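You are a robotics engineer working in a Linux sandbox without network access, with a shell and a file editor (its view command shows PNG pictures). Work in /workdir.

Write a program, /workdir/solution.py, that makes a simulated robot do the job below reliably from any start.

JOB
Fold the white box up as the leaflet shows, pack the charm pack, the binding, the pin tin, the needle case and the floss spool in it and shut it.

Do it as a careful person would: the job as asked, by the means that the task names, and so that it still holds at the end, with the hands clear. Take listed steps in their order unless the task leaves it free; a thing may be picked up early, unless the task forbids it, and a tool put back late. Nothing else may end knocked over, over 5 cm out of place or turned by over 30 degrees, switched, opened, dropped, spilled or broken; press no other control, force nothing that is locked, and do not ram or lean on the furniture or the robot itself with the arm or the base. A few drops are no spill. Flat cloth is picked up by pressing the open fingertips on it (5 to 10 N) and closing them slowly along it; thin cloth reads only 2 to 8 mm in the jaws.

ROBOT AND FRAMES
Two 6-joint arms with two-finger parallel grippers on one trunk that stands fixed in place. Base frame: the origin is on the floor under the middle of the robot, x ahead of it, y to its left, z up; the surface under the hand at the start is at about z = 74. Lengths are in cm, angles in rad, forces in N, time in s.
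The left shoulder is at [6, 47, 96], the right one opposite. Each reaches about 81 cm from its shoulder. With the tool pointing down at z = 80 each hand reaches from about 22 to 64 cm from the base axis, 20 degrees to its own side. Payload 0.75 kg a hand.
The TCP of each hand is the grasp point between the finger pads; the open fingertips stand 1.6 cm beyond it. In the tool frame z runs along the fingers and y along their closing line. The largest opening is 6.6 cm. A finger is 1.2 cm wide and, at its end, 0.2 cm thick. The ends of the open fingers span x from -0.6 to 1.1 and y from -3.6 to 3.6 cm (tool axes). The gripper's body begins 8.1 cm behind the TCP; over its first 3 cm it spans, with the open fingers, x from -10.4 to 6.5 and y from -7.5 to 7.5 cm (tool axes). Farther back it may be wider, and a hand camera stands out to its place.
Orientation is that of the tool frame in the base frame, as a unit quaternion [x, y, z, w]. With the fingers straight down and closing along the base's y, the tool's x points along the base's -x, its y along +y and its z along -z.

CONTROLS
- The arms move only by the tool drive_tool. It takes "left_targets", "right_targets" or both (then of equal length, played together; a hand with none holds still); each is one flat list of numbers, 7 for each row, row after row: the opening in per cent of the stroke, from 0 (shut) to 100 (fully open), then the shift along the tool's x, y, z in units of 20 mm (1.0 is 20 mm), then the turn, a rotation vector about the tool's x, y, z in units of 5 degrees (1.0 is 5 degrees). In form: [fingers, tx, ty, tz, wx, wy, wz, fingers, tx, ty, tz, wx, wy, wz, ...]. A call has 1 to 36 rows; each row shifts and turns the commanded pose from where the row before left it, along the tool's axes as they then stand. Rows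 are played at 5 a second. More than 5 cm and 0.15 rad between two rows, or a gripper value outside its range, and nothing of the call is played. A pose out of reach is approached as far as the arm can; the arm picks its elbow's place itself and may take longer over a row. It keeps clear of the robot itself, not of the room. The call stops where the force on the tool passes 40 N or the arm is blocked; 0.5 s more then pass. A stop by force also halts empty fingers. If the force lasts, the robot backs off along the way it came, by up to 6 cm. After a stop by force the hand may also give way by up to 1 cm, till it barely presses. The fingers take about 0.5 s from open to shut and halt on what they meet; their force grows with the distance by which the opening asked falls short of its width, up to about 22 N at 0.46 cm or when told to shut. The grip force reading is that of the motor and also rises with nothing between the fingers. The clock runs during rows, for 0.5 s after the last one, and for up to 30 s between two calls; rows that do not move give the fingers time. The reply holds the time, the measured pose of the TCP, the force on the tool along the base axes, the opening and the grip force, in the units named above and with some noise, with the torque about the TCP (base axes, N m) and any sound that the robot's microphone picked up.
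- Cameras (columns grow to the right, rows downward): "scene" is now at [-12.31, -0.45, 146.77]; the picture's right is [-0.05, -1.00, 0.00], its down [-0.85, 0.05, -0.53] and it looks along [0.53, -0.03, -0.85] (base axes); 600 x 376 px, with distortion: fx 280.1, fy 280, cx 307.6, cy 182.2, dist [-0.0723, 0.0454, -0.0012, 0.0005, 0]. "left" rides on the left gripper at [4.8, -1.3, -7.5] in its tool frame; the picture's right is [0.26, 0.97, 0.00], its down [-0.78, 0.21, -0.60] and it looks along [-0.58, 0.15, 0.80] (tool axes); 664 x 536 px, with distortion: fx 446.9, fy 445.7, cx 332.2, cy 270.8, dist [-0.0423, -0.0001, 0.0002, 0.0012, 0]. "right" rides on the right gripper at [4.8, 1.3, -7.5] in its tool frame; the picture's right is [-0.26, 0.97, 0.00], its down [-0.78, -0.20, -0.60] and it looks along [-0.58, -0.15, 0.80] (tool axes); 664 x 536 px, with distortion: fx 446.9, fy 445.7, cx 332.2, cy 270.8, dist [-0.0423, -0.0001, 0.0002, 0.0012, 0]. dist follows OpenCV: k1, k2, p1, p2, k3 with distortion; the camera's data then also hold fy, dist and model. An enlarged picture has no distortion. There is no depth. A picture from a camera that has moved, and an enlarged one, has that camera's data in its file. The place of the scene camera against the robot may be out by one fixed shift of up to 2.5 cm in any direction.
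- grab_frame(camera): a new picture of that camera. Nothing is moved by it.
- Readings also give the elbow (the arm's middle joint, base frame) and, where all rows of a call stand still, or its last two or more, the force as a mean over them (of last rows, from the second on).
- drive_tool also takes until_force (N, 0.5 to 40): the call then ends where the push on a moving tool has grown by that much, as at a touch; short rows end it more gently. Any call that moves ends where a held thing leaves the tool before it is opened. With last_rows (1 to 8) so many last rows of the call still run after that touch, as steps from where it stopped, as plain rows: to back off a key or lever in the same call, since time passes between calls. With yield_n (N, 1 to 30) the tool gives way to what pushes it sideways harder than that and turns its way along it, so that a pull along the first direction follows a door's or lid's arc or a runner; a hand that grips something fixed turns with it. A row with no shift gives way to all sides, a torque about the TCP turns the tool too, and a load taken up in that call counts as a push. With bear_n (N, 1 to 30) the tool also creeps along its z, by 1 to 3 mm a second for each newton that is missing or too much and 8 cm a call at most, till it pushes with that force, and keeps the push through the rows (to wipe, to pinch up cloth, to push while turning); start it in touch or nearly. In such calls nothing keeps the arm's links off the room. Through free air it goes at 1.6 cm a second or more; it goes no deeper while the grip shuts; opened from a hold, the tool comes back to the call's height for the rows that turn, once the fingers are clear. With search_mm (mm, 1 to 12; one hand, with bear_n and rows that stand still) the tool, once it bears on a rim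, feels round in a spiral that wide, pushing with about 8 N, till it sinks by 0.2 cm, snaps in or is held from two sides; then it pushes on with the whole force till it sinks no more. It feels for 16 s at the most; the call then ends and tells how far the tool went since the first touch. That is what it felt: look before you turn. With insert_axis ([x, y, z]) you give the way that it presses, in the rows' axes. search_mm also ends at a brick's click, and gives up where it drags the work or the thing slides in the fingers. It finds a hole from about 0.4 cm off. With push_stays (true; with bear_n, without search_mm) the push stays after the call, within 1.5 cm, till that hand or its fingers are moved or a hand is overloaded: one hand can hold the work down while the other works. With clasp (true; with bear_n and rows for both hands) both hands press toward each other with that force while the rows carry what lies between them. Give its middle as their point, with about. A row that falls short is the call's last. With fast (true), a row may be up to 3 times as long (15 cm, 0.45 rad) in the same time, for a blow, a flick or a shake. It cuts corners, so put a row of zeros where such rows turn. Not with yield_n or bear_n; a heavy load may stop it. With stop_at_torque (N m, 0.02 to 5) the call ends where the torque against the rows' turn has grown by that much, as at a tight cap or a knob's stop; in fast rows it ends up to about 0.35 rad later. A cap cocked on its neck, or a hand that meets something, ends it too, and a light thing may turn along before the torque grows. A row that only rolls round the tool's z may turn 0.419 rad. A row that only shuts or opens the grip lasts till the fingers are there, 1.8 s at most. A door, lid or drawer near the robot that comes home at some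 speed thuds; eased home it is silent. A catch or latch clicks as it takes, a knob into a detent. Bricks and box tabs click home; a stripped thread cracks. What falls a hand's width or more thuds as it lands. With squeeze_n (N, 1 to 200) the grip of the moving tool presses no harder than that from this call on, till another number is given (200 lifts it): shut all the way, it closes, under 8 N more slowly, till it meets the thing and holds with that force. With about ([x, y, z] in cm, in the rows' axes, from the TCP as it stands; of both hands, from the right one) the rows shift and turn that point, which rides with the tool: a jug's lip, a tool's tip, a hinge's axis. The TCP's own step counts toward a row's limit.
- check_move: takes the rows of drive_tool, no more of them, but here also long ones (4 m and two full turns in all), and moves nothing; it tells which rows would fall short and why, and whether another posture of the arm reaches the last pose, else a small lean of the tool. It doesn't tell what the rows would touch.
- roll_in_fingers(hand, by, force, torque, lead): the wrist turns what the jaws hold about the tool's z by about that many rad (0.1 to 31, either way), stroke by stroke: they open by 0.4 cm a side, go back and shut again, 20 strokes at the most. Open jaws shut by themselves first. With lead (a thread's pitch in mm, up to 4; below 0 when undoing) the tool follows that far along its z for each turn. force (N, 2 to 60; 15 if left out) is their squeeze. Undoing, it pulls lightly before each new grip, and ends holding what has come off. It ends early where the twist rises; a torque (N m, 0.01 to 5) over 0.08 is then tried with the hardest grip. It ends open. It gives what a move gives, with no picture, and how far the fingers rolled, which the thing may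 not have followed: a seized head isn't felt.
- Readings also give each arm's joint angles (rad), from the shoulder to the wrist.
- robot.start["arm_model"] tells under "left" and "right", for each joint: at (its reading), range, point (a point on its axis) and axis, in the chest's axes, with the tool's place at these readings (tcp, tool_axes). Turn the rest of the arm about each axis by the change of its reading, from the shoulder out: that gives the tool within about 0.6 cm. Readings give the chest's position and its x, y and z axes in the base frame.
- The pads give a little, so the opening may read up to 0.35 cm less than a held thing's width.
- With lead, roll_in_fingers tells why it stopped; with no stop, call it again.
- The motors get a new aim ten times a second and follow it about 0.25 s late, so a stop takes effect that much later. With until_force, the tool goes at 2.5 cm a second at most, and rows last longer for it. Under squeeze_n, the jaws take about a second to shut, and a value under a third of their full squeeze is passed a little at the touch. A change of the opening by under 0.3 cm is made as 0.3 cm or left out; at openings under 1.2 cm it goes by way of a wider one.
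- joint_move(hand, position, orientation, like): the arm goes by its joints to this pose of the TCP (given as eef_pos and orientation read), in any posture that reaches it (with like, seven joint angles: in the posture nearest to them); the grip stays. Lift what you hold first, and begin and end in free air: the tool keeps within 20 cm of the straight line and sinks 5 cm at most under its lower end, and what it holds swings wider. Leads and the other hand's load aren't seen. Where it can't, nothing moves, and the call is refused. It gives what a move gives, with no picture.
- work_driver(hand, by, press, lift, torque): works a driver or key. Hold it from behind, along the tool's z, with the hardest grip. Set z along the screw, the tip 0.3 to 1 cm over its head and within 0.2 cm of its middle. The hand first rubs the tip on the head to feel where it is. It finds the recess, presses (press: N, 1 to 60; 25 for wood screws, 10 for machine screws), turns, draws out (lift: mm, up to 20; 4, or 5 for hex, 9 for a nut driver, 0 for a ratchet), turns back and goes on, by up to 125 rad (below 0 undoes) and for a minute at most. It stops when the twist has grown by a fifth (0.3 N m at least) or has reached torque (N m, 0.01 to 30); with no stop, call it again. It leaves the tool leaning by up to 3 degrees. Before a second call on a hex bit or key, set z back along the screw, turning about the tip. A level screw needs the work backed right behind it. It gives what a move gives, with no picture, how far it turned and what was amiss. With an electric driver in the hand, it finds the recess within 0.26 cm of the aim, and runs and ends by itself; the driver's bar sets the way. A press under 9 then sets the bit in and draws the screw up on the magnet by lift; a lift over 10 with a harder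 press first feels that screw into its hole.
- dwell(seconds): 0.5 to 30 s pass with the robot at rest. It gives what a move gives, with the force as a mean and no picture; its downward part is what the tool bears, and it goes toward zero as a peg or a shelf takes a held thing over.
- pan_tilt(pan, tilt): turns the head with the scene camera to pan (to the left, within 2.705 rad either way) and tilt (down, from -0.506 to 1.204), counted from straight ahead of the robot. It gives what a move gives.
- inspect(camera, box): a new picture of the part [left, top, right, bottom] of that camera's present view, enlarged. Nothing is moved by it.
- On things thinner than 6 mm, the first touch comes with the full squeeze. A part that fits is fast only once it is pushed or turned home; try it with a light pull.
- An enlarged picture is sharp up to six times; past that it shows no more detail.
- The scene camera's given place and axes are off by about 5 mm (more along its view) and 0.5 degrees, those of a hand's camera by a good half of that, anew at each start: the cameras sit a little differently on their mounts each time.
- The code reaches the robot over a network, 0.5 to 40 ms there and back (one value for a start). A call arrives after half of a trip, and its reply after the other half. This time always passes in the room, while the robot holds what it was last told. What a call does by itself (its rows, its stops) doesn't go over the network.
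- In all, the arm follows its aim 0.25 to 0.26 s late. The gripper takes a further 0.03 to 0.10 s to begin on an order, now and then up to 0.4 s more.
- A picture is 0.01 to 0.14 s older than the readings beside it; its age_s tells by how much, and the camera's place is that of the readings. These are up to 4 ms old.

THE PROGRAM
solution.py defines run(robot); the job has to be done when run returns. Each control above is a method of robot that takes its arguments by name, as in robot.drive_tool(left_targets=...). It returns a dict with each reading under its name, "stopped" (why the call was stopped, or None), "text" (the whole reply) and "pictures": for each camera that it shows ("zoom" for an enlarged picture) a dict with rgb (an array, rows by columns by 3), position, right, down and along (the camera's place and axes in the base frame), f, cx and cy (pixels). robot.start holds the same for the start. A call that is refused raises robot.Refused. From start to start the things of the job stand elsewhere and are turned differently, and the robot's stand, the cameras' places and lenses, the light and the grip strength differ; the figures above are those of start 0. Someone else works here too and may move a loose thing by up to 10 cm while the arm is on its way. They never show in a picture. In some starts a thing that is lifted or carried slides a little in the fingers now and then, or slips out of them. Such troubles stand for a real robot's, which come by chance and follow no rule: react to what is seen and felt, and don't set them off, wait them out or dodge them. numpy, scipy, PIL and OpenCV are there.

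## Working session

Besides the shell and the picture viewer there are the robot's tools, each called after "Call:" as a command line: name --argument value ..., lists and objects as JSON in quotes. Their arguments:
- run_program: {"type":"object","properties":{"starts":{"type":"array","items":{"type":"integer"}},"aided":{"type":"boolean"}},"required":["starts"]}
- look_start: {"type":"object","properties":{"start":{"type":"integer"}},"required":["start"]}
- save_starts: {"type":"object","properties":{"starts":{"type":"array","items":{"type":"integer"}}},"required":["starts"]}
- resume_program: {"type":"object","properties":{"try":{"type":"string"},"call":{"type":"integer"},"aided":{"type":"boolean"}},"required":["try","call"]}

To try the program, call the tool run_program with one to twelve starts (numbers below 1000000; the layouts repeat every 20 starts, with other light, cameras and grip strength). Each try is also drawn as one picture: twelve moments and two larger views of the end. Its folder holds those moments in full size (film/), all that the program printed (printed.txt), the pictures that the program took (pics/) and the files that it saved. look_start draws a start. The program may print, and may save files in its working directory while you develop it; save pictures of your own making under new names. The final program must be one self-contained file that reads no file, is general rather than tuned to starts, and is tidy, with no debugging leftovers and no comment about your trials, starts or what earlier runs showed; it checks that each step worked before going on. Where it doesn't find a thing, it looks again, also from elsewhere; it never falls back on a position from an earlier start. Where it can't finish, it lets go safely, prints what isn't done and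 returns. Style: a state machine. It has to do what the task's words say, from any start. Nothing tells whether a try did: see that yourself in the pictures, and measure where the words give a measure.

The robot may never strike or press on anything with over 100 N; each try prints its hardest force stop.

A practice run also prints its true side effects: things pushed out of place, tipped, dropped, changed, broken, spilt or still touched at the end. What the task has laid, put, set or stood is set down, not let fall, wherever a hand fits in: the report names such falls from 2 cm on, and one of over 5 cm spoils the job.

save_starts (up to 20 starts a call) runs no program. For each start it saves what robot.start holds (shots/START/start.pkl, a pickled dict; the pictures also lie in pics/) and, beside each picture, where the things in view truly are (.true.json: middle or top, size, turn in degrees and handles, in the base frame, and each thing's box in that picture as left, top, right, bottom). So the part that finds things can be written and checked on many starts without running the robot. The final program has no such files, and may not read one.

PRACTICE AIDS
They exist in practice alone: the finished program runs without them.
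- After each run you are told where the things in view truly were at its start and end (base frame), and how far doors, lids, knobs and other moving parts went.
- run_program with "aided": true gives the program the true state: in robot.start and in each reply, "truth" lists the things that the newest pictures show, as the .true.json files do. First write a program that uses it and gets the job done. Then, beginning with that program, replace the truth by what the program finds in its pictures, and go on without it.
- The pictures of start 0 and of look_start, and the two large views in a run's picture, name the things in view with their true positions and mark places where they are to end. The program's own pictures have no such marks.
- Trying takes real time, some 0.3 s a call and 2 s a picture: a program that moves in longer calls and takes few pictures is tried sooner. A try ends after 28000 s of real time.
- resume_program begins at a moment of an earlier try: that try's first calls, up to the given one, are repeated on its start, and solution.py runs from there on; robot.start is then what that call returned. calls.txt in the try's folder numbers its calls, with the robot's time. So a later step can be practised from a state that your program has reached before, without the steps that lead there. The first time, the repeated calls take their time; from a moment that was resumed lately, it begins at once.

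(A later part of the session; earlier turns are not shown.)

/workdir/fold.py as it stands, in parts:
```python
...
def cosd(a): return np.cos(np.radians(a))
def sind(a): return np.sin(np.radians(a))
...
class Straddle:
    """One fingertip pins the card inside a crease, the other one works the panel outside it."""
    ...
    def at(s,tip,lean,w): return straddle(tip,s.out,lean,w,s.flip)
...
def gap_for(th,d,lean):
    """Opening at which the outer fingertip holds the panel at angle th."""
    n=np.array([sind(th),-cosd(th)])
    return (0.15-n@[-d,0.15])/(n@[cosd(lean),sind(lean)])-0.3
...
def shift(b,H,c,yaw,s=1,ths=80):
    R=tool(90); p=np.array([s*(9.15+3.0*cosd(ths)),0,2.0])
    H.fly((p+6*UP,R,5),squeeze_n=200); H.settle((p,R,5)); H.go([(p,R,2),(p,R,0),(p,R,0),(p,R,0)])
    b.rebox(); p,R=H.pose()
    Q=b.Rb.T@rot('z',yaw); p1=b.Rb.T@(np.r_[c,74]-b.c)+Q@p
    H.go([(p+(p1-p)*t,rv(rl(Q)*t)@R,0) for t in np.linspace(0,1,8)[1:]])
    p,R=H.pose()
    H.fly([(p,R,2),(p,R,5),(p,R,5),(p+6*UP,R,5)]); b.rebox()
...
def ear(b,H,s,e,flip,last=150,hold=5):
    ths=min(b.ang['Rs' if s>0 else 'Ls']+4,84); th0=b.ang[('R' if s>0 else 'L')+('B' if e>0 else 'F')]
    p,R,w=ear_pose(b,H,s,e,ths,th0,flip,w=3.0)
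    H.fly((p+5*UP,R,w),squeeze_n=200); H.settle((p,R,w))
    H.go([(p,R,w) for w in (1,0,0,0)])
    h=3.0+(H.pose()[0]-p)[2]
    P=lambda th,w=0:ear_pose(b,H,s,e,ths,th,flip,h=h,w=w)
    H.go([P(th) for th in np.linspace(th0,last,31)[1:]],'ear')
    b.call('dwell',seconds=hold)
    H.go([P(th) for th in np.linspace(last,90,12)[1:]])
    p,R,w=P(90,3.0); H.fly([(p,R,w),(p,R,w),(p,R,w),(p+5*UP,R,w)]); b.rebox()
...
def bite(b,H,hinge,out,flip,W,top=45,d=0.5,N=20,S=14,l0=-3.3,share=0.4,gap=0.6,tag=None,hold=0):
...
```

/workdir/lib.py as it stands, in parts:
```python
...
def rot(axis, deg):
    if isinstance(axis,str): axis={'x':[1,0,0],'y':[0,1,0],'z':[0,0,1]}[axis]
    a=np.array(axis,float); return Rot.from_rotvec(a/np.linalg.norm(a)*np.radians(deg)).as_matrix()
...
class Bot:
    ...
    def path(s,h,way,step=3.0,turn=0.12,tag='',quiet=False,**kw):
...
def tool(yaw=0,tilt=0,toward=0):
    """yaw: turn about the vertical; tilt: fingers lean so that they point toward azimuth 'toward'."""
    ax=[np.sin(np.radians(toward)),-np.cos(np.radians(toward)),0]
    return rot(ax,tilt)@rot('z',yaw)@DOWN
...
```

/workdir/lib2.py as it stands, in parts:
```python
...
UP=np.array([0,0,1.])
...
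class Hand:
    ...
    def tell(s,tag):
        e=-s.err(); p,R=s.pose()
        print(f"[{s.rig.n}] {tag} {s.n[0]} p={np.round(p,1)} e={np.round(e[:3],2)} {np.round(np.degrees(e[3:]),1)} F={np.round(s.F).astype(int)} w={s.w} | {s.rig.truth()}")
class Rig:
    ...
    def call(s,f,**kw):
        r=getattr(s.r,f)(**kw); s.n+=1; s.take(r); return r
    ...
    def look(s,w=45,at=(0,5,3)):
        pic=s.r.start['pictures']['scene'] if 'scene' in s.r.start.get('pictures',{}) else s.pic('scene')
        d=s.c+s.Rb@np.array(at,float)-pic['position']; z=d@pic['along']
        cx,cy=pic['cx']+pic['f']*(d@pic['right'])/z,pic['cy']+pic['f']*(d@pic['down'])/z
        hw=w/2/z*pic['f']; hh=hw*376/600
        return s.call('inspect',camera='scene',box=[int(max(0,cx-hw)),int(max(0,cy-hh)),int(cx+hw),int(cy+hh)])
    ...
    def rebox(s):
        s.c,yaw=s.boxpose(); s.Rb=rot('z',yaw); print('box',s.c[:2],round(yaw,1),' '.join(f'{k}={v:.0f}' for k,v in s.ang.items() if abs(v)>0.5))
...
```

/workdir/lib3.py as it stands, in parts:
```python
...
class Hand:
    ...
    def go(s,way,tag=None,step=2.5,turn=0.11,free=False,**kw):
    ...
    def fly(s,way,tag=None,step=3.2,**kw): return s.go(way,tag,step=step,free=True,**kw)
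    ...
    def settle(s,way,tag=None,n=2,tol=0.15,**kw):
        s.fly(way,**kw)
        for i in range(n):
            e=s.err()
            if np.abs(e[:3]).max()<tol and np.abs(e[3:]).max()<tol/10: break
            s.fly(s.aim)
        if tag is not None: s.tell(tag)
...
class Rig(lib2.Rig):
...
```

```bash
cd /workdir
cat >> fold.py <<'EOF'
def stroke(b,H,hinge,out,flip,W,th0,last,N=18,hold=12,v=None,top=45):
    hinge=np.array(hinge,float); out=np.array(out,float); A=Straddle(H,out,flip); t=lambda x:x if v else None
    flat=th0<8; l0=-3.3 if flat else -1.5; A.lean=l0
    d=0.5 if flat else min(W if th0>55 else W-1.5,5.8-W*cosd(th0)); w0=min(6.6,d+W*cosd(th0)+0.7); tip=hinge-d*out
    share=0.4 if flat else 0.1
    def P(l,w,g,N,share=0,bias=0): return A.at(tip,l,w)+(g,-N*UP-bias*out,tip+share*w*out*cosd(l))
    H.fly(A.at(tip+7.5*UP,l0,w0)+(w0,),squeeze_n=14)
    H.settle(A.at(tip+1.2*UP,l0,w0))
    tip=tip+0.3*UP; H.go([A.at(tip,l0,w0),P(l0,w0,w0,5,share)],step=0.5)
    start=tip=A.tip(); d=(hinge-tip)@out; wc=d+W*cosd(th0)-0.15
    H.go([P(l0,w,g,N+2*flat,share) for w,g in ((w0,w0),(w0,w0),(w0-0.3,wc-0.6),(wc,wc-0.6),(wc,wc-0.6),(wc,wc-0.6))],t('close'))
    w=H.w
    if th0<30:
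        H.go([P(l,w-(0.1 if flat else 0.5)*l/45,w-0.95,N,0,2) for l in np.linspace(l0,top,int(top/5.5)+2)[1:]],t('roll')); A.lean=top
    else:
        top=min(top,45 if th0<55 else 36); th=min(last,140); wend=max(0.9,gap_for(th,d,top))
        for l in (top/3,top*2/3,top):
            w=H.w; w1=max(wend,w-0.8)
            H.go([P(A.lean+(l-A.lean)*x,w+(w1-w)*x,max(wend-0.2,w-1.0),N,0,2) for x in (1/3,2/3,1)],t(f'roll{l:.0f}')); A.lean=l
        for i in range(6):
            w=H.w; w1=max(wend,w-0.6)
            if w<wend+0.25: break
            H.go([P(top,w+(w1-w)*x,max(wend-0.2,w-0.9),N,0,2) for x in (0.5,1)],t('squeeze'))
            if H.w>w-0.2: break
        o=np.array([d-H.w*cosd(top),0.15+H.w*sind(top)]); r=np.hypot(*o); th=180-np.degrees(np.arctan2(o[1],o[0])-0.15/r)
        if v: print('   r',r.round(2),'th',th.round())
        if th>115 and d>W-0.9:
            way=[]
            for x in np.linspace(th,last,int((last-th)/4)+2)[1:]:
                o=np.array([d+r*cosd(x)-0.15*sind(x),r*sind(x)-0.15*cosd(x)-0.15]); w=np.hypot(*o); A.lean=np.degrees(np.arctan2(o[1],o[0]))
                way.append(P(A.lean,w,w-0.15,N+4,0.4*(x-th)/(last-th)))
            H.go(way,t('flatten'),squeeze_n=200)
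            b.call('dwell',seconds=hold); H.tell('held')
    w=H.w; l=A.lean; l1=max(l-6,min(l,20))
    H.go([P(l+(l1-l)*x,w+(6.6-w)*x,w+(6.6-w)*x,N*0.7) for x in np.linspace(0,1,int((6.6-w)/0.5)+2)[1:]],squeeze_n=200)
    H.go([P(3,6.6,6.6,N*0.6),P(3,6.6,6.6,0)])
    tip=A.tip(); H.fly([A.at(tip+0.8*UP,3,6.6),A.at(tip+7.5*UP,3,6.6)])
    print('   d',d.round(2),'drift',(tip-start).round(2),end=' '); b.rebox()
def crease(b,H,name,hinge,out,flip,W,last,rest,n=7,**kw):
    for i in range(n):
        if b.ang[name]>rest: break
        stroke(b,H,hinge,out,flip,W,b.ang[name],last,**kw)
EOF
grep -n "flip\|stroke" runs/027_start0/solution.py; cat > solution.py <<'EOF'
import sys; sys.path.insert(0,'/workdir')
from fold import *
def run(robot):
    b=Rig(robot); L,R=b.L,b.R; b.rebox()
    R.fly(((-10,-50,28),tool(0)))
    crease(b,L,'Ls',(-9.15,0,0),-U,1,4.8,165,88,v=1)
    print('MARK',b.n)
EOF
cat runs/027_start0/solution.py
```

```text
6:        if b.ang[k]<82: stroke(b,b.L,(s*9.15,2*s,0),s*U,s,4.8,b.ang[k],150 if b.ang[k]<50 else 146,hold=15,v=b.ang[k]>30)
import sys; sys.path.insert(0,'/workdir')
from fold import *
def side(b,s):
    k='Rs' if s>0 else 'Ls'
    for i in range(7):
        if b.ang[k]<82: stroke(b,b.L,(s*9.15,2*s,0),s*U,s,4.8,b.ang[k],150 if b.ang[k]<50 else 146,hold=15,v=b.ang[k]>30)
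def run(robot):
    b=Rig(robot); L,R=b.L,b.R
    R.fly(((-10,-50,28),tool(0))); L.fly(((-10,0,14),tool(90))); b.look(); b.rebox()
    side(b,-1); print('MARK',b.n)
    shift(b,L,(37.5,19.5),-5,-1,b.ang['Ls']); b.look()
    side(b,1); print('MARK',b.n)
```

```bash
cd /workdir; cat > solution.py <<'EOF'
import sys; sys.path.insert(0,'/workdir')
from fold import *
def run(robot):
    b=Rig(robot); L,R=b.L,b.R
    R.fly(((-10,-50,28),tool(0))); L.fly(((-10,0,14),tool(90))); b.look(); b.rebox()
    crease(b,L,'Ls',(-9.15,-2,0),-U,-1,4.8,165,88,v=1)
    print('MARK',b.n)
EOF
```

```text
(no output)
```

Call:
run_program --starts '[0]' --aided true

```text
start 0: the program ran to its end; ended at 108 s after 57 calls; force stops 3, the hardest at 40 N; side effects: none; picture: runs/032_start0/film.png
truly, at the start (base frame, cm): white box middle [43.1, 22.2, 74.1], turned -6.0 degrees; charm pack middle [52.4, -8.8, 75.7], turned -86.0 degrees; white box inside top [43.1, 22.4, 74.3], turned -6.0 degrees; binding middle [47.4, -16.4, 75.9], turned -90.0 degrees; pin tin middle [42.4, -8.4, 75.7], turned -90.0 degrees; needle case middle [33.4, -10.0, 75.6], turned -96.0 degrees; floss spool middle [37.9, -16.9, 76.0], turned -90.0 degrees; white box left side middle [31.6, 23.5, 74.1], turned to 0.0 degrees (shut 90.0, open 0.0); white box front wall middle [41.8, 10.2, 74.1], turned to -0.0 degrees (shut 90.0, open 0.0); white box wall top middle [41.5, 7.5, 74.1], turned to -0.0 degrees (shut 90.0, open 0.0); white box left front ear middle [30.3, 11.3, 74.1], turned to -0.0 degrees (shut 90.0, open 0.0); white box back wall middle [44.5, 34.2, 74.1], turned to -0.0 degrees (shut 90.0, open 0.0); white box right side middle [54.6, 20.9, 74.1], turned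 to 0.0 degrees (shut 90.0, open 0.0); white box inner wall middle [41.2, 4.8, 74.1], turned to 0.0 degrees (shut 90.0, open 0.0); white box left back ear middle [33.0, 35.4, 74.1], turned to 0.0 degrees (shut 90.0, open 0.0); white box right front ear middle [53.2, 8.8, 74.1], turned to -0.0 degrees (shut 90.0, open 0.0)
truly, at the end (base frame, cm): white box middle [47.0, 21.4, 74.1], turned -8.0 degrees; charm pack middle [52.4, -8.8, 75.7], turned -86.0 degrees; white box inside top [47.0, 21.5, 74.3], turned -8.0 degrees; binding middle [47.4, -16.4, 75.9], turned -90.0 degrees; pin tin middle [42.4, -8.4, 75.7], turned -90.0 degrees; needle case middle [33.4, -10.0, 75.6], turned -96.0 degrees; floss spool middle [37.9, -16.9, 76.0], turned -90.0 degrees; white box left side middle [37.9, 22.6, 76.6], turned to 89.7 degrees (shut 90.0, open 0.0); white box left front ear middle [35.4, 10.7, 76.5], turned to -18.6 degrees (shut 90.0, open 0.0); white box left back ear middle [38.6, 34.5, 76.5], turned to -18.9 degrees (shut 90.0, open 0.0); white box front wall middle [45.4, 9.4, 74.2], turned to 0.0 degrees (shut 90.0, open 0.0); white box wall top middle [45.0, 6.7, 74.2], turned to -0.1 degrees (shut 90.0, open 0.0); white box back wall middle [48.6, 33.3, 74.1], turned to 0.0 degrees (shut 90.0, open 0.0); white box inner wall middle [44.6, 4.0, 74.2], turned to -0.0 degrees (shut 90.0, open 0.0); white box right side middle [58.4, 19.8, 74.2], turned to 0.2 degrees (shut 90.0, open 0.0); white box right front ear middle [56.8, 7.7, 74.2], turned to 0.2 degrees (shut 90.0, open 0.0)
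truly, parts that move: white box left side turns from 90 (shut) to 0 (open) degrees: 0 at the start, 0 to 151.6 on the way, 89.7 at the end; white box front wall turns from 90 (shut) to 0 (open) degrees: -0 at the start, -0 to 0.9 on the way, 0 at the end; white box wall top turns from 90 (shut) to 0 (open) degrees: -0 at the start, -0.1 to -0 on the way, -0.1 at the end; white box left front ear turns from 90 (shut) to 0 (open) degrees: -0 at the start, -41.3 to 0.3 on the way, -18.6 at the end; white box back wall turns from 90 (shut) to 0 (open) degrees: -0 at the start, -0 to 0.3 on the way, 0 at the end; white box right side turns from 90 (shut) to 0 (open) degrees: 0 at the start, 0 to 0.2 on the way, 0.2 at the end; white box inner wall turns from 90 (shut) to 0 (open) degrees: 0 at the start, 0 to 0 on the way, -0 at the end; white box left back ear turns from 90 (shut) to 0 (open) degrees: 0 at the start, -41.8 to 0.5 on the way, -18.9 at the end
0.6 -0.1  0.1] yaw-1 tilt0 Ls=121
[27] squeeze l p=[-7.6 -1.7  0.1] e=[ 0.38  0.11 -0.16] [ 1.8 -3.  -2.9] F=[-22   3  34] w=0.82 | box[ 0.6 -0.1  0.1] yaw-1 tilt0 Ls=137 LF=-4 LB=-4
   r 1.21 th 150.0
   STOP stopped in row 2 (left hand): the force on the tool passed its limit at 40 N (the readings
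   d 1.54 drift [0.23 0.13 0.01] box [44.5 21.3] -11.4 Ls=68 LF=-1 LB=-1
[36] close l p=[-8.1 -1.9 -0.1] e=[-0.15  0.04 -0.16] [-0.6  0.8  0.9] F=[-3  0 14] w=5.15 | box[-0.3 -0.1  0.1] yaw-0 tilt0 Ls=70 LF=-1 LB=-1
[37] roll12 l p=[-7.4 -1.9  0.3] e=[-0.15  0.1  -0.26] [ 0.6 -0.1 -0.7] F=[-12   2  20] w=4.06 | Ls=95
[38] roll24 l p=[-6.5 -1.8  0.5] e=[ 0.1   0.13 -0.32] [ 0.9 -1.2 -1.5] F=[-14   2  21] w=3.07 | box[ 0.3 -0.1  0.1] yaw-0 tilt0 Ls=128
   STOP stopped in row 3 (left hand): the force on the tool passed its limit at 40 N (the readings
[39] roll36 l p=[-6.1 -1.9  0.7] e=[-0.06  0.06 -0.12] [ 1.1 -9.  -2.1] F=[ 5 -2  4] w=3.5 | box[ 1.  -0.1  0.1] yaw0 tilt0 Ls=112
[40] squeeze l p=[-5.8 -1.9  0.5] e=[ 0.45  0.09 -0.49] [ 1.7 -3.3 -2.3] F=[-17   1  28] w=2.38 | box[1.9 0.1 0.1] yaw2 tilt0 Ls=116
   r 2.65 th 147.0
[41] flatten l p=[-5.5 -1.9  0.3] e=[ 0.36  0.08 -0.2 ] [ 1.3 -2.6 -2.2] F=[ 1 -4 23] w=1.82 | box[1.9 0.1 0.1] yaw2 tilt0 Ls=136 LF=-2 LB=-2
[42] held l p=[-5.4 -1.9  0.3] e=[ 0.38  0.1  -0.22] [ 1.3 -3.  -2.2] F=[-1 -3 23] w=1.82 | box[2.  0.1 0.1] yaw2 tilt0 Ls=138 LF=-6 LB=-6
   d 4.07 drift [ 0.12  0.23 -0.17] box [46.1 21.3] -9.5 Ls=82
[49] close l p=[-7.  -1.9 -0.2] e=[ 0.11 -0.03  0.  ] [-0.4  0.3  0.4] F=[-5  2 21] w=4.69 | Ls=85 LF=-0 LB=-0
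[50] roll12 l p=[-6.4 -1.9  0.3] e=[ 0.05  0.01 -0.04] [ 0.5 -0.6 -0.9] F=[-15   3  26] w=3.93 | box[ 0.2 -0.1  0.1] yaw0 tilt0 Ls=128
[51] roll24 l p=[-5.9 -1.9  0.5] e=[ 0.16  0.   -0.07] [ 1.3 -1.3 -1.8] F=[-19   3  28] w=3.2 | box[ 0.4 -0.   0.1] yaw0 tilt0 Ls=138 LF=-5 LB=-5
   STOP stopped in row 3 (left hand): the force on the tool passed its limit at 40 N (the readings
[52] roll36 l p=[-5.5 -1.9  0.9] e=[ 0.24 -0.05  0.15] [ 1.9 -5.5 -2.6] F=[ 7 -3  4] w=3.0 | box[ 1.  -0.   0.1] yaw1 tilt0 Ls=129 LF=0 LB=0
   r 2.87 th 141.0
[53] flatten l p=[-5.1 -1.9  0.6] e=[ 0.32 -0.06  0.3 ] [ 1.2 -2.4 -2. ] F=[ 1 -4 31] w=2.15 | box[1.3 0.  0.1] yaw2 tilt0 Ls=144 LF=-16 LB=-16
[54] held l p=[-5.  -1.9  0.4] e=[ 0.44 -0.05  0.1 ] [ 1.2 -3.  -1.9] F=[-2 -2 26] w=2.05 | box[1.3 0.  0.1] yaw2 tilt0 Ls=152 LF=-41 LB=-42
   d 4.57 drift [0.27 0.07 0.02] box [47.  21.4] -7.8 Ls=90 LF=-19 LB=-19
MARK 57
```

```bash
cd /workdir; cat runs/032_start0/printed.txt | cut -c1-170
```

```text
box [43.1 22.2] -6.4 
[7] close l p=[-11.5  -1.9  -0.2] e=[-0.19  0.01 -0.03] [-0.   0.8  0.8] F=[-5  2 26] w=5.02 | box[-0.2 -0.   0.1] yaw-0 tilt0 
[8] roll l p=[-10.3  -1.8   1.5] e=[ 0.19  0.18 -0.22] [ 1.5 -2.3 -3.3] F=[-20   3  33] w=4.72 | box[ 0.3 -0.4  0.1] yaw-3 tilt0 Ls=48
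   d 0.41 drift [ 0.12  0.07 -0.  ] box [43.3 21.8] -9.2 Ls=20
[15] close l p=[-11.   -1.9  -0.1] e=[-0.22 -0.01 -0.01] [0.1 0.8 0.9] F=[-7  4 24] w=5.25 | box[-0.3 -0.   0.1] yaw-0 tilt0 Ls=20
[16] roll l p=[-9.5 -1.8  1.4] e=[ 0.26  0.1  -0.28] [ 1.2 -2.6 -3.5] F=[-20   4  32] w=4.36 | box[ 0.9 -0.5  0.1] yaw-3 tilt0 Ls=68 Fw=1
   d 1.03 drift [ 0.15 -0.06  0.02] box [44.  21.2] -11.8 Ls=33 Fw=1
[23] close l p=[-10.5  -1.8  -0.1] e=[-0.2   0.02  0.01] [-0.1  0.7  0.3] F=[-6  3 21] w=5.28 | box[-0.3  0.   0.1] yaw-0 tilt0 Ls=34
[24] roll15 l p=[-9.8 -1.8  0.4] e=[-0.04  0.05 -0.12] [ 0.6 -0.4 -1.3] F=[-14   3  24] w=4.12 | Ls=65
[25] roll30 l p=[-9.  -1.8  0.5] e=[ 0.09  0.08 -0.27] [ 1.3 -1.8 -2.4] F=[-17   2  27] w=2.71 | box[ 0.  -0.1  0.1] yaw-1 tilt0 Ls=96
[26] roll45 l p=[-7.9 -1.7  0.4] e=[ 0.43  0.12 -0.23] [ 2.  -3.1 -3. ] F=[-19   3  32] w=1.58 | box[ 0.6 -0.1  0.1] yaw-1 tilt0 Ls=121
[27] squeeze l p=[-7.6 -1.7  0.1] e=[ 0.38  0.11 -0.16] [ 1.8 -3.  -2.9] F=[-22   3  34] w=0.82 | box[ 0.6 -0.1  0.1] yaw-1 tilt0 Ls=137 LF=-4 LB=-4
   r 1.21 th 150.0
   STOP stopped in row 2 (left hand): the force on the tool passed its limit at 40 N (the readings
   d 1.54 drift [0.23 0.13 0.01] box [44.5 21.3] -11.4 Ls=68 LF=-1 LB=-1
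[36] close l p=[-8.1 -1.9 -0.1] e=[-0.15  0.04 -0.16] [-0.6  0.8  0.9] F=[-3  0 14] w=5.15 | box[-0.3 -0.1  0.1] yaw-0 tilt0 Ls=70 LF=-1 LB=-1
[37] roll12 l p=[-7.4 -1.9  0.3] e=[-0.15  0.1  -0.26] [ 0.6 -0.1 -0.7] F=[-12   2  20] w=4.06 | Ls=95
[38] roll24 l p=[-6.5 -1.8  0.5] e=[ 0.1   0.13 -0.32] [ 0.9 -1.2 -1.5] F=[-14   2  21] w=3.07 | box[ 0.3 -0.1  0.1] yaw-0 tilt0 Ls=128
   STOP stopped in row 3 (left hand): the force on the tool passed its limit at 40 N (the readings
[39] roll36 l p=[-6.1 -1.9  0.7] e=[-0.06  0.06 -0.12] [ 1.1 -9.  -2.1] F=[ 5 -2  4] w=3.5 | box[ 1.  -0.1  0.1] yaw0 tilt0 Ls=112
[40] squeeze l p=[-5.8 -1.9  0.5] e=[ 0.45  0.09 -0.49] [ 1.7 -3.3 -2.3] F=[-17   1  28] w=2.38 | box[1.9 0.1 0.1] yaw2 tilt0 Ls=116
   r 2.65 th 147.0
[41] flatten l p=[-5.5 -1.9  0.3] e=[ 0.36  0.08 -0.2 ] [ 1.3 -2.6 -2.2] F=[ 1 -4 23] w=1.82 | box[1.9 0.1 0.1] yaw2 tilt0 Ls=136 LF=-2 LB=-2
[42] held l p=[-5.4 -1.9  0.3] e=[ 0.38  0.1  -0.22] [ 1.3 -3.  -2.2] F=[-1 -3 23] w=1.82 | box[2.  0.1 0.1] yaw2 tilt0 Ls=138 LF=-6 LB=-6
   d 4.07 drift [ 0.12  0.23 -0.17] box [46.1 21.3] -9.5 Ls=82
[49] close l p=[-7.  -1.9 -0.2] e=[ 0.11 -0.03  0.  ] [-0.4  0.3  0.4] F=[-5  2 21] w=4.69 | Ls=85 LF=-0 LB=-0
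[50] roll12 l p=[-6.4 -1.9  0.3] e=[ 0.05  0.01 -0.04] [ 0.5 -0.6 -0.9] F=[-15   3  26] w=3.93 | box[ 0.2 -0.1  0.1] yaw0 tilt0 Ls=128
[51] roll24 l p=[-5.9 -1.9  0.5] e=[ 0.16  0.   -0.07] [ 1.3 -1.3 -1.8] F=[-19   3  28] w=3.2 | box[ 0.4 -0.   0.1] yaw0 tilt0 Ls=138 LF=-5 LB=-5
   STOP stopped in row 3 (left hand): the force on the tool passed its limit at 40 N (the readings
[52] roll36 l p=[-5.5 -1.9  0.9] e=[ 0.24 -0.05  0.15] [ 1.9 -5.5 -2.6] F=[ 7 -3  4] w=3.0 | box[ 1.  -0.   0.1] yaw1 tilt0 Ls=129 LF=0 LB=0
   r 2.87 th 141.0
[53] flatten l p=[-5.1 -1.9  0.6] e=[ 0.32 -0.06  0.3 ] [ 1.2 -2.4 -2. ] F=[ 1 -4 31] w=2.15 | box[1.3 0.  0.1] yaw2 tilt0 Ls=144 LF=-16 LB=-16
[54] held l p=[-5.  -1.9  0.4] e=[ 0.44 -0.05  0.1 ] [ 1.2 -3.  -1.9] F=[-2 -2 26] w=2.05 | box[1.3 0.  0.1] yaw2 tilt0 Ls=152 LF=-41 LB=-42
   d 4.57 drift [0.27 0.07 0.02] box [47.  21.4] -7.8 Ls=90 LF=-19 LB=-19
MARK 57
```

```bash
cd /workdir; python3 - <<'EOF'
s=open('fold.py').read()
s=s.replace("def stroke(b,H,hinge,out,flip,W,th0,last,N=18,hold=12,v=None,top=45):","def stroke(b,H,hinge,out,flip,W,th0,last,N=13,hold=12,v=None,top=45):")
s=s.replace("H.fly(A.at(tip+7.5*UP,l0,w0)+(w0,),squeeze_n=14)","H.fly(A.at(tip+7.5*UP,l0,w0)+(w0,),squeeze_n=12 if flat or th0>30 else 8)")
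s=s.replace("H.go([P(l0,w,g,N+2*flat,share) for","H.go([P(l0,w,g,N+7*flat,share) for")
s=s.replace("top=min(top,45 if th0<55 else 36); th=min(last,140)","top=min(top,42 if th0<55 else 26); th=min(last,135)")
s=s.replace("way.append(P(A.lean,w,w-0.15,N+4,0.4*(x-th)/(last-th)))","way.append(P(A.lean,w,w-0.15,N+9*min(1,(x-th)/10),0.4*(x-th)/(last-th)))")
s=s.replace("ths=min(b.ang['Rs' if s>0 else 'Ls']+4,84);","ths=min(b.ang['Rs' if s>0 else 'Ls'],86);")
open('fold.py','w').write(s)
s=open('lib2.py').read()
s=s.replace("w={s.w} | ","w={s.w} g={s.rig.last[s.n+'_finger_force']} | ")
open('lib2.py','w').write(s)
EOF
cat > solution.py <<'EOF'
import sys; sys.path.insert(0,'/workdir')
from fold import *
def run(robot):
    b=Rig(robot,resume=57); L,R=b.L,b.R; b.look(); b.rebox()
    shift(b,L,(39.5,19.5),-5,-1,b.ang['Ls']); b.look()
    crease(b,L,'Rs',(9.15,2,0),U,1,4.8,165,87,v=1)
    print('MARK',b.n)
    L.fly(((6,0,11),tool(90)))
    shift(b,L,(36.5,19.5),-2,1,90)
    stroke(b,L,(0,-14.45,0),-V,-1,5.15,0,60,top=40,v=1)
    b.look(); print('MARK',b.n)
EOF
```

```text
(no output)
```

Call:
resume_program --try "032_start0" --call 57 --aided true

```text
start 0: the program ran to its end; ended at 249 s after 94 calls; force stops 3, the hardest at 40 N; side effects: none; picture: runs/033_start0/film.png
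truly, at the start (base frame, cm): white box middle [43.1, 22.2, 74.1], turned -6.0 degrees; charm pack middle [52.4, -8.8, 75.7], turned -86.0 degrees; white box inside top [43.1, 22.4, 74.3], turned -6.0 degrees; binding middle [47.4, -16.4, 75.9], turned -90.0 degrees; pin tin middle [42.4, -8.4, 75.7], turned -90.0 degrees; needle case middle [33.4, -10.0, 75.6], turned -96.0 degrees; floss spool middle [37.9, -16.9, 76.0], turned -90.0 degrees; white box left side middle [31.6, 23.5, 74.1], turned to 0.0 degrees (shut 90.0, open 0.0); white box front wall middle [41.8, 10.2, 74.1], turned to -0.0 degrees (shut 90.0, open 0.0); white box wall top middle [41.5, 7.5, 74.1], turned to -0.0 degrees (shut 90.0, open 0.0); white box left front ear middle [30.3, 11.3, 74.1], turned to -0.0 degrees (shut 90.0, open 0.0); white box back wall middle [44.5, 34.2, 74.1], turned to -0.0 degrees (shut 90.0, open 0.0); white box right side middle [54.6, 20.9, 74.1], turned to 0.0 degrees (shut 90.0, open 0.0); white box inner wall middle [41.2, 4.8, 74.1], turned to 0.0 degrees (shut 90.0, open 0.0); white box left back ear middle [33.0, 35.4, 74.1], turned to 0.0 degrees (shut 90.0, open 0.0); white box right front ear middle [53.2, 8.8, 74.1], turned to -0.0 degrees (shut 90.0, open 0.0)
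truly, at the end (base frame, cm): white box middle [36.9, 20.0, 74.2], turned -5.0 degrees; charm pack middle [52.4, -8.8, 75.7], turned -86.0 degrees; white box inside top [36.9, 20.1, 74.3], turned -5.0 degrees; binding middle [47.4, -16.4, 75.9], turned -90.0 degrees; pin tin middle [42.4, -8.4, 75.7], turned -90.0 degrees; needle case middle [33.4, -10.0, 75.6], turned -96.0 degrees; floss spool middle [37.9, -16.9, 76.0], turned -90.0 degrees; white box inner wall middle [35.5, 2.5, 74.4], turned to 5.3 degrees (shut 90.0, open 0.0); white box wall top middle [35.7, 5.2, 74.2], turned to 0.4 degrees (shut 90.0, open 0.0); white box front wall middle [36.0, 7.9, 74.2], turned to -0.1 degrees (shut 90.0, open 0.0); white box right front ear middle [46.1, 7.0, 76.3], turned to 0.2 degrees (shut 90.0, open 0.0); white box left front ear middle [25.9, 8.7, 76.5], turned to -18.4 degrees (shut 90.0, open 0.0); kit box parts board middle [43.4, -12.4, 74.4], turned -90.0 degrees; white box left side middle [27.7, 20.7, 76.6], turned to 88.5 degrees (shut 90.0, open 0.0); white box right side middle [47.1, 19.2, 76.3], turned to 64.5 degrees (shut 90.0, open 0.0); white box back wall middle [37.9, 32.0, 74.1], turned to 0.0 degrees (shut 90.0, open 0.0)
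truly, parts that move: white box left side turns from 90 (shut) to 0 (open) degrees: 0 at the start, 0 to 151.6 on the way, 88.5 at the end; white box front wall turns from 90 (shut) to 0 (open) degrees: -0 at the start, -0.1 to 0.9 on the way, -0.1 at the end; white box wall top turns from 90 (shut) to 0 (open) degrees: -0 at the start, -0.1 to 1.1 on the way, 0.4 at the end; white box left front ear turns from 90 (shut) to 0 (open) degrees: -0 at the start, -41.3 to 0.3 on the way, -18.4 at the end; white box back wall turns from 90 (shut) to 0 (open) degrees: -0 at the start, -0.3 to 0.3 on the way, 0 at the end; white box right side turns from 90 (shut) to 0 (open) degrees: 0 at the start, 0 to 127.1 on the way, 64.5 at the end; white box inner wall turns from 90 (shut) to 0 (open) degrees: 0 at the start, 0 to 5.3 on the way, 5.3 at the end; white box left back ear turns from 90 (shut) to 0 (open) degrees: 0 at the start, -41.8 to 0.5 on the way, -18.9 at the end
1] w=4.98 g=0.1 | box[-0.6  0.2  0.1] yaw-0 tilt0 
[100] roll l p=[9.  2.  1.6] e=[-0.9   0.13 -0.44] [-2.4  2.2  2.6] F=[-1  2 18] w=4.46 g=6.6 | box[-1.9 -0.3  0.1] yaw2 tilt0 Rs=50
   d 0.83 drift [ 0.11 -0.12  0.4 ] box [35.7 18.6] 1.5 Ls=89 LF=-18 LB=-19 Rs=22 RB=1
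[108] close l p=[10.6  2.3 -0.2] e=[ 0.02 -0.06 -0.03] [ 0.5 -0.3 -0.3] F=[ 6 -5  8] w=5.68 g=6.9 | Rs=22
[109] roll l p=[9.1 2.4 1.6] e=[-0.46  0.03 -0.15] [-2.1  2.1  2.6] F=[ 3 -1 18] w=4.62 g=0.1 | box[-0.5 -0.2  0.1] yaw2 tilt0 Rs=78
   d 1.43 drift [0.11 0.12 0.07] box [35.4 18.5] 3.7 Ls=89 LF=-18 LB=-19 Rs=36
[116] close l p=[10.   2.3 -0.2] e=[ 0.05 -0.02  0.02] [ 0.3 -0.6 -0.6] F=[ 4 -3 11] w=5.45 g=5.7 | Rs=38
[117] roll14 l p=[9.3 2.3 0.4] e=[-0.07  0.06 -0.01] [-0.4  1.   1.7] F=[ 9 -3  8] w=4.42 g=0.0 | box[-0.3 -0.1  0.1] yaw1 tilt0 Rs=65
[118] roll28 l p=[8.7 2.4 0.8] e=[0.02 0.1  0.02] [-1.3  0.9  2.9] F=[ 8 -2  9] w=3.37 g=0.0 | box[-0.9 -0.   0.1] yaw1 tilt0 Rs=83
[119] roll42 l p=[8.2 2.4 0.8] e=[0.14 0.1  0.01] [-2.1  1.3  2.9] F=[ 6  0 20] w=2.21 g=0.0 | box[-1.4 -0.   0.1] yaw1 tilt0 Rs=102
[120] squeeze l p=[7.8 2.3 0.4] e=[ 0.08  0.06 -0.03] [-1.8  1.3  2.4] F=[ 6  0 19] w=1.09 g=0.1 | box[-1.4 -0.   0.1] yaw1 tilt0 Rs=116
   r 1.54 th 151.0
   d 2.07 drift [ 0.15 -0.07  0.04] box [33.9 18.4] 4.6 Ls=89 LF=-18 LB=-19 Rs=60
[128] close l p=[ 8.5  2.3 -0.2] e=[-0.13 -0.05  0.01] [ 0.5 -0.4 -0.8] F=[ 3 -3 10] w=5.18 g=2.2 | Rs=64
[129] roll9 l p=[7.9 2.4 0.2] e=[-0.04  0.05  0.01] [-0.2  0.8  1.3] F=[ 9 -4  8] w=4.16 g=0.0 | Rs=85
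[130] roll17 l p=[7.3 2.4 0.4] e=[-0.06  0.06  0.05] [-0.8  1.   2.3] F=[ 9 -3 10] w=3.37 g=3.4 | Rs=106
[131] roll26 l p=[6.9 2.5 0.6] e=[0.02 0.08 0.16] [-1.4  0.6  2.9] F=[ 6 -1  9] w=2.64 g=5.2 | box[-0.2 -0.1  0.1] yaw1 tilt0 Rs=127
[132] squeeze l p=[6.8 2.5 0.6] e=[0.03 0.11 0.2 ] [-1.3  0.5  2.5] F=[ 8 -3 11] w=2.28 g=4.7 | box[-0.8 -0.   0.1] yaw0 tilt0 Rs=121
   r 1.77 th 144.0
   d 3.4 drift [-0.04 -0.11  0.03] box [33.1 18.1] 5.2 Ls=89 LF=-18 LB=-19 Rs=65
MARK 135
box [33.  18.1] 5.0 Ls=88 LF=-18 LB=-19 Rs=88
box [36.2 19.2] -1.5 Ls=88 LF=-18 LB=-19 Rs=65
[145] close l p=[ -0.2 -17.   -0.4] e=[-0.   -0.35 -0.03] [-1.1 -0.1  0.3] F=[ 0  0 13] w=5.48 g=13.1 | box[ 0.  -0.2  0.2] yaw0 tilt0 Wt=1 Rs=65
[146] roll l p=[ -0.2 -15.4   1.3] e=[-0.01  0.54 -0.18] [ 1.7 -2.5 -3.3] F=[ 1 -6  9] w=4.46 g=0.1 | box[0.7 0.9 0.2] yaw-3 tilt0 Wt=0 Iw=5
   d 0.53 drift [-0.01 -0.16  0.09] box [36.9 20. ] -4.6 Ls=88 LF=-18 LB=-19 Iw=5 Rs=64
MARK 151
```

```bash
cd /workdir; head -22 runs/033_start0/printed.txt | cut -c1-170
```

```text
box [47.  21.4] -7.8 Ls=90 LF=-19 LB=-19
box [47.  21.4] -7.8 Ls=90 LF=-18 LB=-19
box [39.7 19.4] -6.0 Ls=89 LF=-18 LB=-19
[73] close l p=[11.3  2.  -0.3] e=[ 0.19  0.1  -0.27] [-0.1 -0.7 -0.5] F=[12 -4  9] w=5.08 g=9.3 | Ls=89
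[74] roll l p=[9.6 2.1 1.4] e=[-0.63  0.22 -0.5 ] [-2.3  1.9  2.1] F=[ 1  2 14] w=4.03 g=0.1 | box[-1.2 -0.1  0.1] yaw2 tilt0 Rs=0
   d 0.63 drift [0.18 0.01 0.35] box [38.7 19.4] -4.3 Ls=89 LF=-18 LB=-19
[81] close l p=[11.7  2.1 -0.3] e=[ 0.4   0.03 -0.12] [ 0.1 -0.8 -0.4] F=[13 -5 12] w=4.62 g=2.9 | 
[82] roll l p=[9.9 2.1 1.2] e=[-0.44  0.09 -0.32] [-1.7  2.2  1.7] F=[ 0  2 21] w=3.73 g=0.0 | box[-0.9 -0.2  0.1] yaw2 tilt0 Rs=1
   d 0.44 drift [ 0.03 -0.09 -0.06] box [38.  19.3] -2.6 Ls=89 LF=-18 LB=-19 Rs=1 RB=1
[89] close l p=[11.5  2.1 -0.3] e=[ 0.3   0.06 -0.1 ] [ 0.4 -0.7  0. ] F=[10 -5 13] w=4.92 g=6.1 | Rs=2
[90] roll l p=[9.8 2.2 1.3] e=[-0.45  0.15 -0.37] [-1.4  2.1  2.3] F=[ 1  2 19] w=3.83 g=0.1 | box[-0.9 -0.1  0.1] yaw2 tilt0 Rs=8
   d 0.56 drift [0.12 0.12 0.02] box [37.2 19.1] -0.5 Ls=89 LF=-18 LB=-19 Rs=8 RB=1
[99] close l p=[10.8  2.2 -0.2] e=[-0.23  0.36 -0.56] [ 0.8  0.2 -0.5] F=[ 5 -2  1] w=4.98 g=0.1 | box[-0.6  0.2  0.1] yaw-0 tilt0 
[100] roll l p=[9.  2.  1.6] e=[-0.9   0.13 -0.44] [-2.4  2.2  2.6] F=[-1  2 18] w=4.46 g=6.6 | box[-1.9 -0.3  0.1] yaw2 tilt0 Rs=50
   d 0.83 drift [ 0.11 -0.12  0.4 ] box [35.7 18.6] 1.5 Ls=89 LF=-18 LB=-19 Rs=22 RB=1
[108] close l p=[10.6  2.3 -0.2] e=[ 0.02 -0.06 -0.03] [ 0.5 -0.3 -0.3] F=[ 6 -5  8] w=5.68 g=6.9 | Rs=22
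[109] roll l p=[9.1 2.4 1.6] e=[-0.46  0.03 -0.15] [-2.1  2.1  2.6] F=[ 3 -1 18] w=4.62 g=0.1 | box[-0.5 -0.2  0.1] yaw2 tilt0 Rs=78
   d 1.43 drift [0.11 0.12 0.07] box [35.4 18.5] 3.7 Ls=89 LF=-18 LB=-19 Rs=36
[116] close l p=[10.   2.3 -0.2] e=[ 0.05 -0.02  0.02] [ 0.3 -0.6 -0.6] F=[ 4 -3 11] w=5.45 g=5.7 | Rs=38
[117] roll14 l p=[9.3 2.3 0.4] e=[-0.07  0.06 -0.01] [-0.4  1.   1.7] F=[ 9 -3  8] w=4.42 g=0.0 | box[-0.3 -0.1  0.1] yaw1 tilt0 Rs=65
[118] roll28 l p=[8.7 2.4 0.8] e=[0.02 0.1  0.02] [-1.3  0.9  2.9] F=[ 8 -2  9] w=3.37 g=0.0 | box[-0.9 -0.   0.1] yaw1 tilt0 Rs=83
[119] roll42 l p=[8.2 2.4 0.8] e=[0.14 0.1  0.01] [-2.1  1.3  2.9] F=[ 6  0 20] w=2.21 g=0.0 | box[-1.4 -0.   0.1] yaw1 tilt0 Rs=102
```

```bash
cd /workdir; python3 - <<'EOF'
s=open('fold.py').read()
s=s.replace("tip=tip+0.3*UP; H.go([A.at(tip,l0,w0),P(l0,w0,w0,5,share)],step=0.5)","tip=tip-0.3*UP; H.go([A.at(tip,l0,w0),P(l0,w0,w0,6,share)],step=0.5)")
s=s.replace("last,N=13,hold=12,v=None,top=45):","last,N=15,hold=12,v=None,top=45):").replace("N+7*flat","N+5*flat").replace("N+9*min(1","N+7*min(1")
open('fold.py','w').write(s)
EOF
```

```text
(no output)
```

Call:
resume_program --try "032_start0" --call 57 --aided true

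```text
start 0: the program ran to its end; ended at 280 s after 98 calls; force stops 0; side effects: none; picture: runs/034_start0/film.png
truly, at the start (base frame, cm): white box middle [43.1, 22.2, 74.1], turned -6.0 degrees; charm pack middle [52.4, -8.8, 75.7], turned -86.0 degrees; white box inside top [43.1, 22.4, 74.3], turned -6.0 degrees; binding middle [47.4, -16.4, 75.9], turned -90.0 degrees; pin tin middle [42.4, -8.4, 75.7], turned -90.0 degrees; needle case middle [33.4, -10.0, 75.6], turned -96.0 degrees; floss spool middle [37.9, -16.9, 76.0], turned -90.0 degrees; white box left side middle [31.6, 23.5, 74.1], turned to 0.0 degrees (shut 90.0, open 0.0); white box front wall middle [41.8, 10.2, 74.1], turned to -0.0 degrees (shut 90.0, open 0.0); white box wall top middle [41.5, 7.5, 74.1], turned to -0.0 degrees (shut 90.0, open 0.0); white box left front ear middle [30.3, 11.3, 74.1], turned to -0.0 degrees (shut 90.0, open 0.0); white box back wall middle [44.5, 34.2, 74.1], turned to -0.0 degrees (shut 90.0, open 0.0); white box right side middle [54.6, 20.9, 74.1], turned to 0.0 degrees (shut 90.0, open 0.0); white box inner wall middle [41.2, 4.8, 74.1], turned to 0.0 degrees (shut 90.0, open 0.0); white box left back ear middle [33.0, 35.4, 74.1], turned to 0.0 degrees (shut 90.0, open 0.0); white box right front ear middle [53.2, 8.8, 74.1], turned to -0.0 degrees (shut 90.0, open 0.0)
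truly, at the end (base frame, cm): white box middle [37.4, 20.0, 74.2], turned -4.0 degrees; charm pack middle [52.4, -8.8, 75.7], turned -86.0 degrees; white box inside top [37.4, 20.2, 74.3], turned -4.0 degrees; binding middle [47.4, -16.4, 75.9], turned -90.0 degrees; pin tin middle [42.4, -8.4, 75.7], turned -90.0 degrees; needle case middle [33.4, -10.0, 75.6], turned -96.0 degrees; floss spool middle [37.9, -16.9, 76.0], turned -90.0 degrees; white box inner wall middle [36.4, 2.6, 74.5], turned to 8.9 degrees (shut 90.0, open 0.0); white box wall top middle [36.5, 5.2, 74.2], turned to 0.2 degrees (shut 90.0, open 0.0); white box front wall middle [36.7, 8.0, 74.2], turned to -0.1 degrees (shut 90.0, open 0.0); white box right front ear middle [46.1, 7.2, 76.5], turned to -0.1 degrees (shut 90.0, open 0.0); white box left front ear middle [26.6, 8.6, 76.5], turned to -18.4 degrees (shut 90.0, open 0.0); kit box parts board middle [43.4, -12.4, 74.4], turned -90.0 degrees; white box right side middle [46.8, 19.4, 76.6], turned to 84.0 degrees (shut 90.0, open 0.0); white box left side middle [28.3, 20.6, 76.6], turned to 89.0 degrees (shut 90.0, open 0.0); white box back wall middle [38.2, 32.1, 74.1], turned to 0.0 degrees (shut 90.0, open 0.0)
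truly, parts that move: white box left side turns from 90 (shut) to 0 (open) degrees: 0 at the start, 0 to 90 on the way, 89 at the end; white box front wall turns from 90 (shut) to 0 (open) degrees: -0 at the start, -0.2 to 0.3 on the way, -0.1 at the end; white box wall top turns from 90 (shut) to 0 (open) degrees: -0 at the start, -0.1 to 12.6 on the way, 0.2 at the end; white box left front ear turns from 90 (shut) to 0 (open) degrees: -0 at the start, -18.6 to -0 on the way, -18.4 at the end; white box back wall turns from 90 (shut) to 0 (open) degrees: -0 at the start, -0 to 0.2 on the way, 0 at the end; white box right side turns from 90 (shut) to 0 (open) degrees: 0 at the start, 0 to 141.1 on the way, 84 at the end; white box inner wall turns from 90 (shut) to 0 (open) degrees: 0 at the start, 0 to 31.1 on the way, 8.9 at the end; white box left back ear turns from 90 (shut) to 0 (open) degrees: 0 at the start, -18.9 to 0 on the way, -18.8 at the end
th 148.0
   d 2.1 drift [ 0.06 -0.1   0.06] box [38.2 18.6] 4.3 Ls=89 LF=-19 LB=-19 Rs=68 RF=-1 RB=-1
[118] close l p=[ 7.9  2.  -0.2] e=[-0.13 -0.04  0.02] [ 0.6 -0.4 -0.8] F=[ 4 -4 12] w=5.12 g=1.6 | Rs=72
[119] roll9 l p=[7.2 2.1 0.2] e=[-0.14  0.03  0.02] [-0.4  0.4  1.1] F=[ 9 -4 10] w=4.12 g=0.7 | Rs=94
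[120] roll17 l p=[6.5 2.1 0.4] e=[-0.24  0.11  0.08] [-0.9  1.   2.1] F=[10 -4 11] w=3.4 g=6.6 | box[-0.6 -0.1  0.1] yaw1 tilt0 Rs=117
[121] roll26 l p=[6.2 2.2 0.6] e=[-0.22  0.12  0.14] [-1.5  0.8  3. ] F=[ 8 -3 10] w=2.77 g=5.7 | box[-0.6 -0.1  0.1] yaw1 tilt0 Rs=135
   r 2.01 th 141.0
[122] flatten l p=[6.5 2.2 0.6] e=[0.32 0.13 0.44] [-0.9  0.2  1.9] F=[-4  4 25] w=2.11 g=3.8 | box[-0.6 -0.1  0.1] yaw1 tilt0 Rs=138 RF=-4 RB=-4
[123] held l p=[6.5 2.2 0.5] e=[0.31 0.12 0.4 ] [-1.   0.4  2.2] F=[-2  2 25] w=2.11 g=3.6 | box[-0.6 -0.1  0.1] yaw1 tilt0 Rs=140 RF=-8 RB=-8
   d 3.96 drift [-0.06  0.01  0.06] box [37.6 18.4] 5.3 Ls=89 LF=-19 LB=-19 Rs=83
[130] close l p=[ 6.9  2.1 -0.2] e=[-0.06 -0.01  0.05] [ 0.8 -0.5 -0.9] F=[ 2 -1 14] w=4.98 g=8.4 | Rs=89 RF=-0 RB=-0
[131] roll9 l p=[6.4 2.2 0.3] e=[-0.04  0.08  0.09] [-0.2  0.4  1.1] F=[ 6 -2 11] w=4.52 g=9.4 | box[-0.3  0.   0.1] yaw1 tilt0 Rs=116
[132] roll17 l p=[6.  2.2 0.5] e=[-0.12  0.12  0.07] [-0.5  1.1  2.2] F=[ 8 -2 13] w=3.83 g=7.1 | box[-0.3  0.   0.1] yaw1 tilt0 Rs=135
[133] roll26 l p=[5.9 2.2 0.8] e=[0.08 0.09 0.25] [-1.4  0.4  2.9] F=[ 8  0 14] w=3.99 g=0.1 | box[-0.8 -0.   0.1] yaw1 tilt0 Rs=113 RB=-1
[134] squeeze l p=[5.7 2.2 0.7] e=[-0.24  0.06  0.08] [-1.3  1.1  2.8] F=[ 4  0 12] w=3.17 g=1.7 | box[-0.8 -0.   0.1] yaw1 tilt0 Rs=133
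   r 2.47 th 145.0
[135] flatten l p=[6.  2.2 0.6] e=[0.41 0.09 0.38] [-0.8  0.1  2.4] F=[-4  6 26] w=2.54 g=4.9 | box[-0.9 -0.   0.1] yaw1 tilt0 Rs=139 RF=-5 RB=-5
[136] held l p=[6.  2.2 0.5] e=[0.42 0.07 0.29] [-0.6  0.3  2.6] F=[-2  4 27] w=2.51 g=3.3 | box[-0.9 -0.   0.1] yaw1 tilt0 Rs=141 RF=-10 RB=-11
   d 4.79 drift [ 0.15 -0.08  0.06] box [36.9 18.2] 6.3 Ls=89 LF=-19 LB=-19 Rs=84
MARK 139
box [36.6 18.2] 5.6 Ls=89 LF=-19 LB=-19 Rs=89
box [36.6 19.1] -0.3 Ls=89 LF=-19 LB=-19 Rs=84
[149] close l p=[ -0.1 -17.   -0.4] e=[-0.03 -0.31 -0.07] [-0.8  0.1  0.6] F=[  7 -10  13] w=5.28 g=6.7 | Wt=1 Rs=84 RF=-0 RB=-0
[150] roll l p=[ -0.1 -15.5   1.5] e=[-0.02  0.42 -0.  ] [ 1.8 -2.9 -3.2] F=[ 3 -7 13] w=4.75 g=5.9 | box[0.8 1.1 0.1] yaw-3 tilt0 Wt=13 Iw=31
   d 0.53 drift [ 0.18  0.09 -0.06] box [37.4 20. ] -3.7 Ls=89 LF=-18 LB=-19 Iw=9 Rs=84
MARK 155
```

```bash
cd /workdir; head -10 runs/034_start0/printed.txt | cut -c1-170
```

```text
box [47.  21.4] -7.8 Ls=90 LF=-19 LB=-19
box [46.8 21.4] -8.0 Ls=90 LF=-19 LB=-19
box [39.5 19.5] -5.3 Ls=90 LF=-19 LB=-19
[73] close l p=[11.6  2.2 -0.3] e=[ 0.15  0.17 -0.01] [ 0.6 -0.6 -0.4] F=[ 4  0 13] w=4.59 g=10.7 | 
[74] roll l p=[10.   2.3  1.1] e=[-0.66  0.23 -0.31] [-2.   2.3  2.4] F=[-3  3 19] w=3.4 g=0.1 | box[-0.6 -0.2  0.1] yaw2 tilt0 
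   d 0.1 drift [0.24 0.1  0.44] box [39.1 19.4] -3.2 Ls=90 LF=-19 LB=-19 Rs=1
[81] close l p=[11.5  2.1 -0.3] e=[ 0.29  0.02 -0.04] [ 0.2 -0.7 -0.5] F=[11 -5 14] w=4.88 g=8.0 | Rs=2
[82] roll l p=[9.9 2.2 1.3] e=[-0.51  0.13 -0.31] [-2.4  2.   2.4] F=[-1  3 24] w=3.76 g=0.0 | box[-0.7 -0.2  0.1] yaw3 tilt0 Rs=12
   d 0.44 drift [ 0.09 -0.05  0.04] box [38.7 19.1] -0.3 Ls=89 LF=-19 LB=-19 Rs=12
[89] close l p=[10.9  2.1 -0.2] e=[ 0.06 -0.06  0.05] [ 0.4 -0.8 -1. ] F=[ 2 -2 11] w=5.74 g=6.5 | 
```

```bash
cd /workdir; cat > solution.py <<'EOF'
import sys; sys.path.insert(0,'/workdir')
from lib import *
def run(robot):
    b=Bot(robot); rng=np.random.default_rng(1); log=[]
    b.go('right',(35,-25,100),tool(0),quiet=True)
    for h,pts in (('left',[(30,22,84),(48,18,84),(38,45,84)]),('right',[(36,-10,86),(45,-20,86)])):
        for p in pts:
            for i in range(12):
                R=tool(rng.uniform(-100,100) if i%4==0 else yaw,rng.uniform(0,35),rng.uniform(-60,60)+(-40 if h=='left' else 40)) if i else tool(0)
                if i==0: yaw=0
                if i%4==0: R0=R
                else: R=rot(rng.normal(size=3),4)@R0
                r=b.go(h,np.array(p)+rng.uniform(-2,2,3),R,quiet=True); r=robot.dwell(seconds=0.5) if i%2 else r
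                log.append((h,b.cmd[h],{k:v for k,v in r.items() if k not in ('pictures','truth')}))
        b.go(h,(30,35 if h=='left' else -30,100),tool(0),quiet=True)
    pickle.dump((robot.start['arm_model'],log),open('log.pkl','wb'))
EOF
```

```text
(no output)
```

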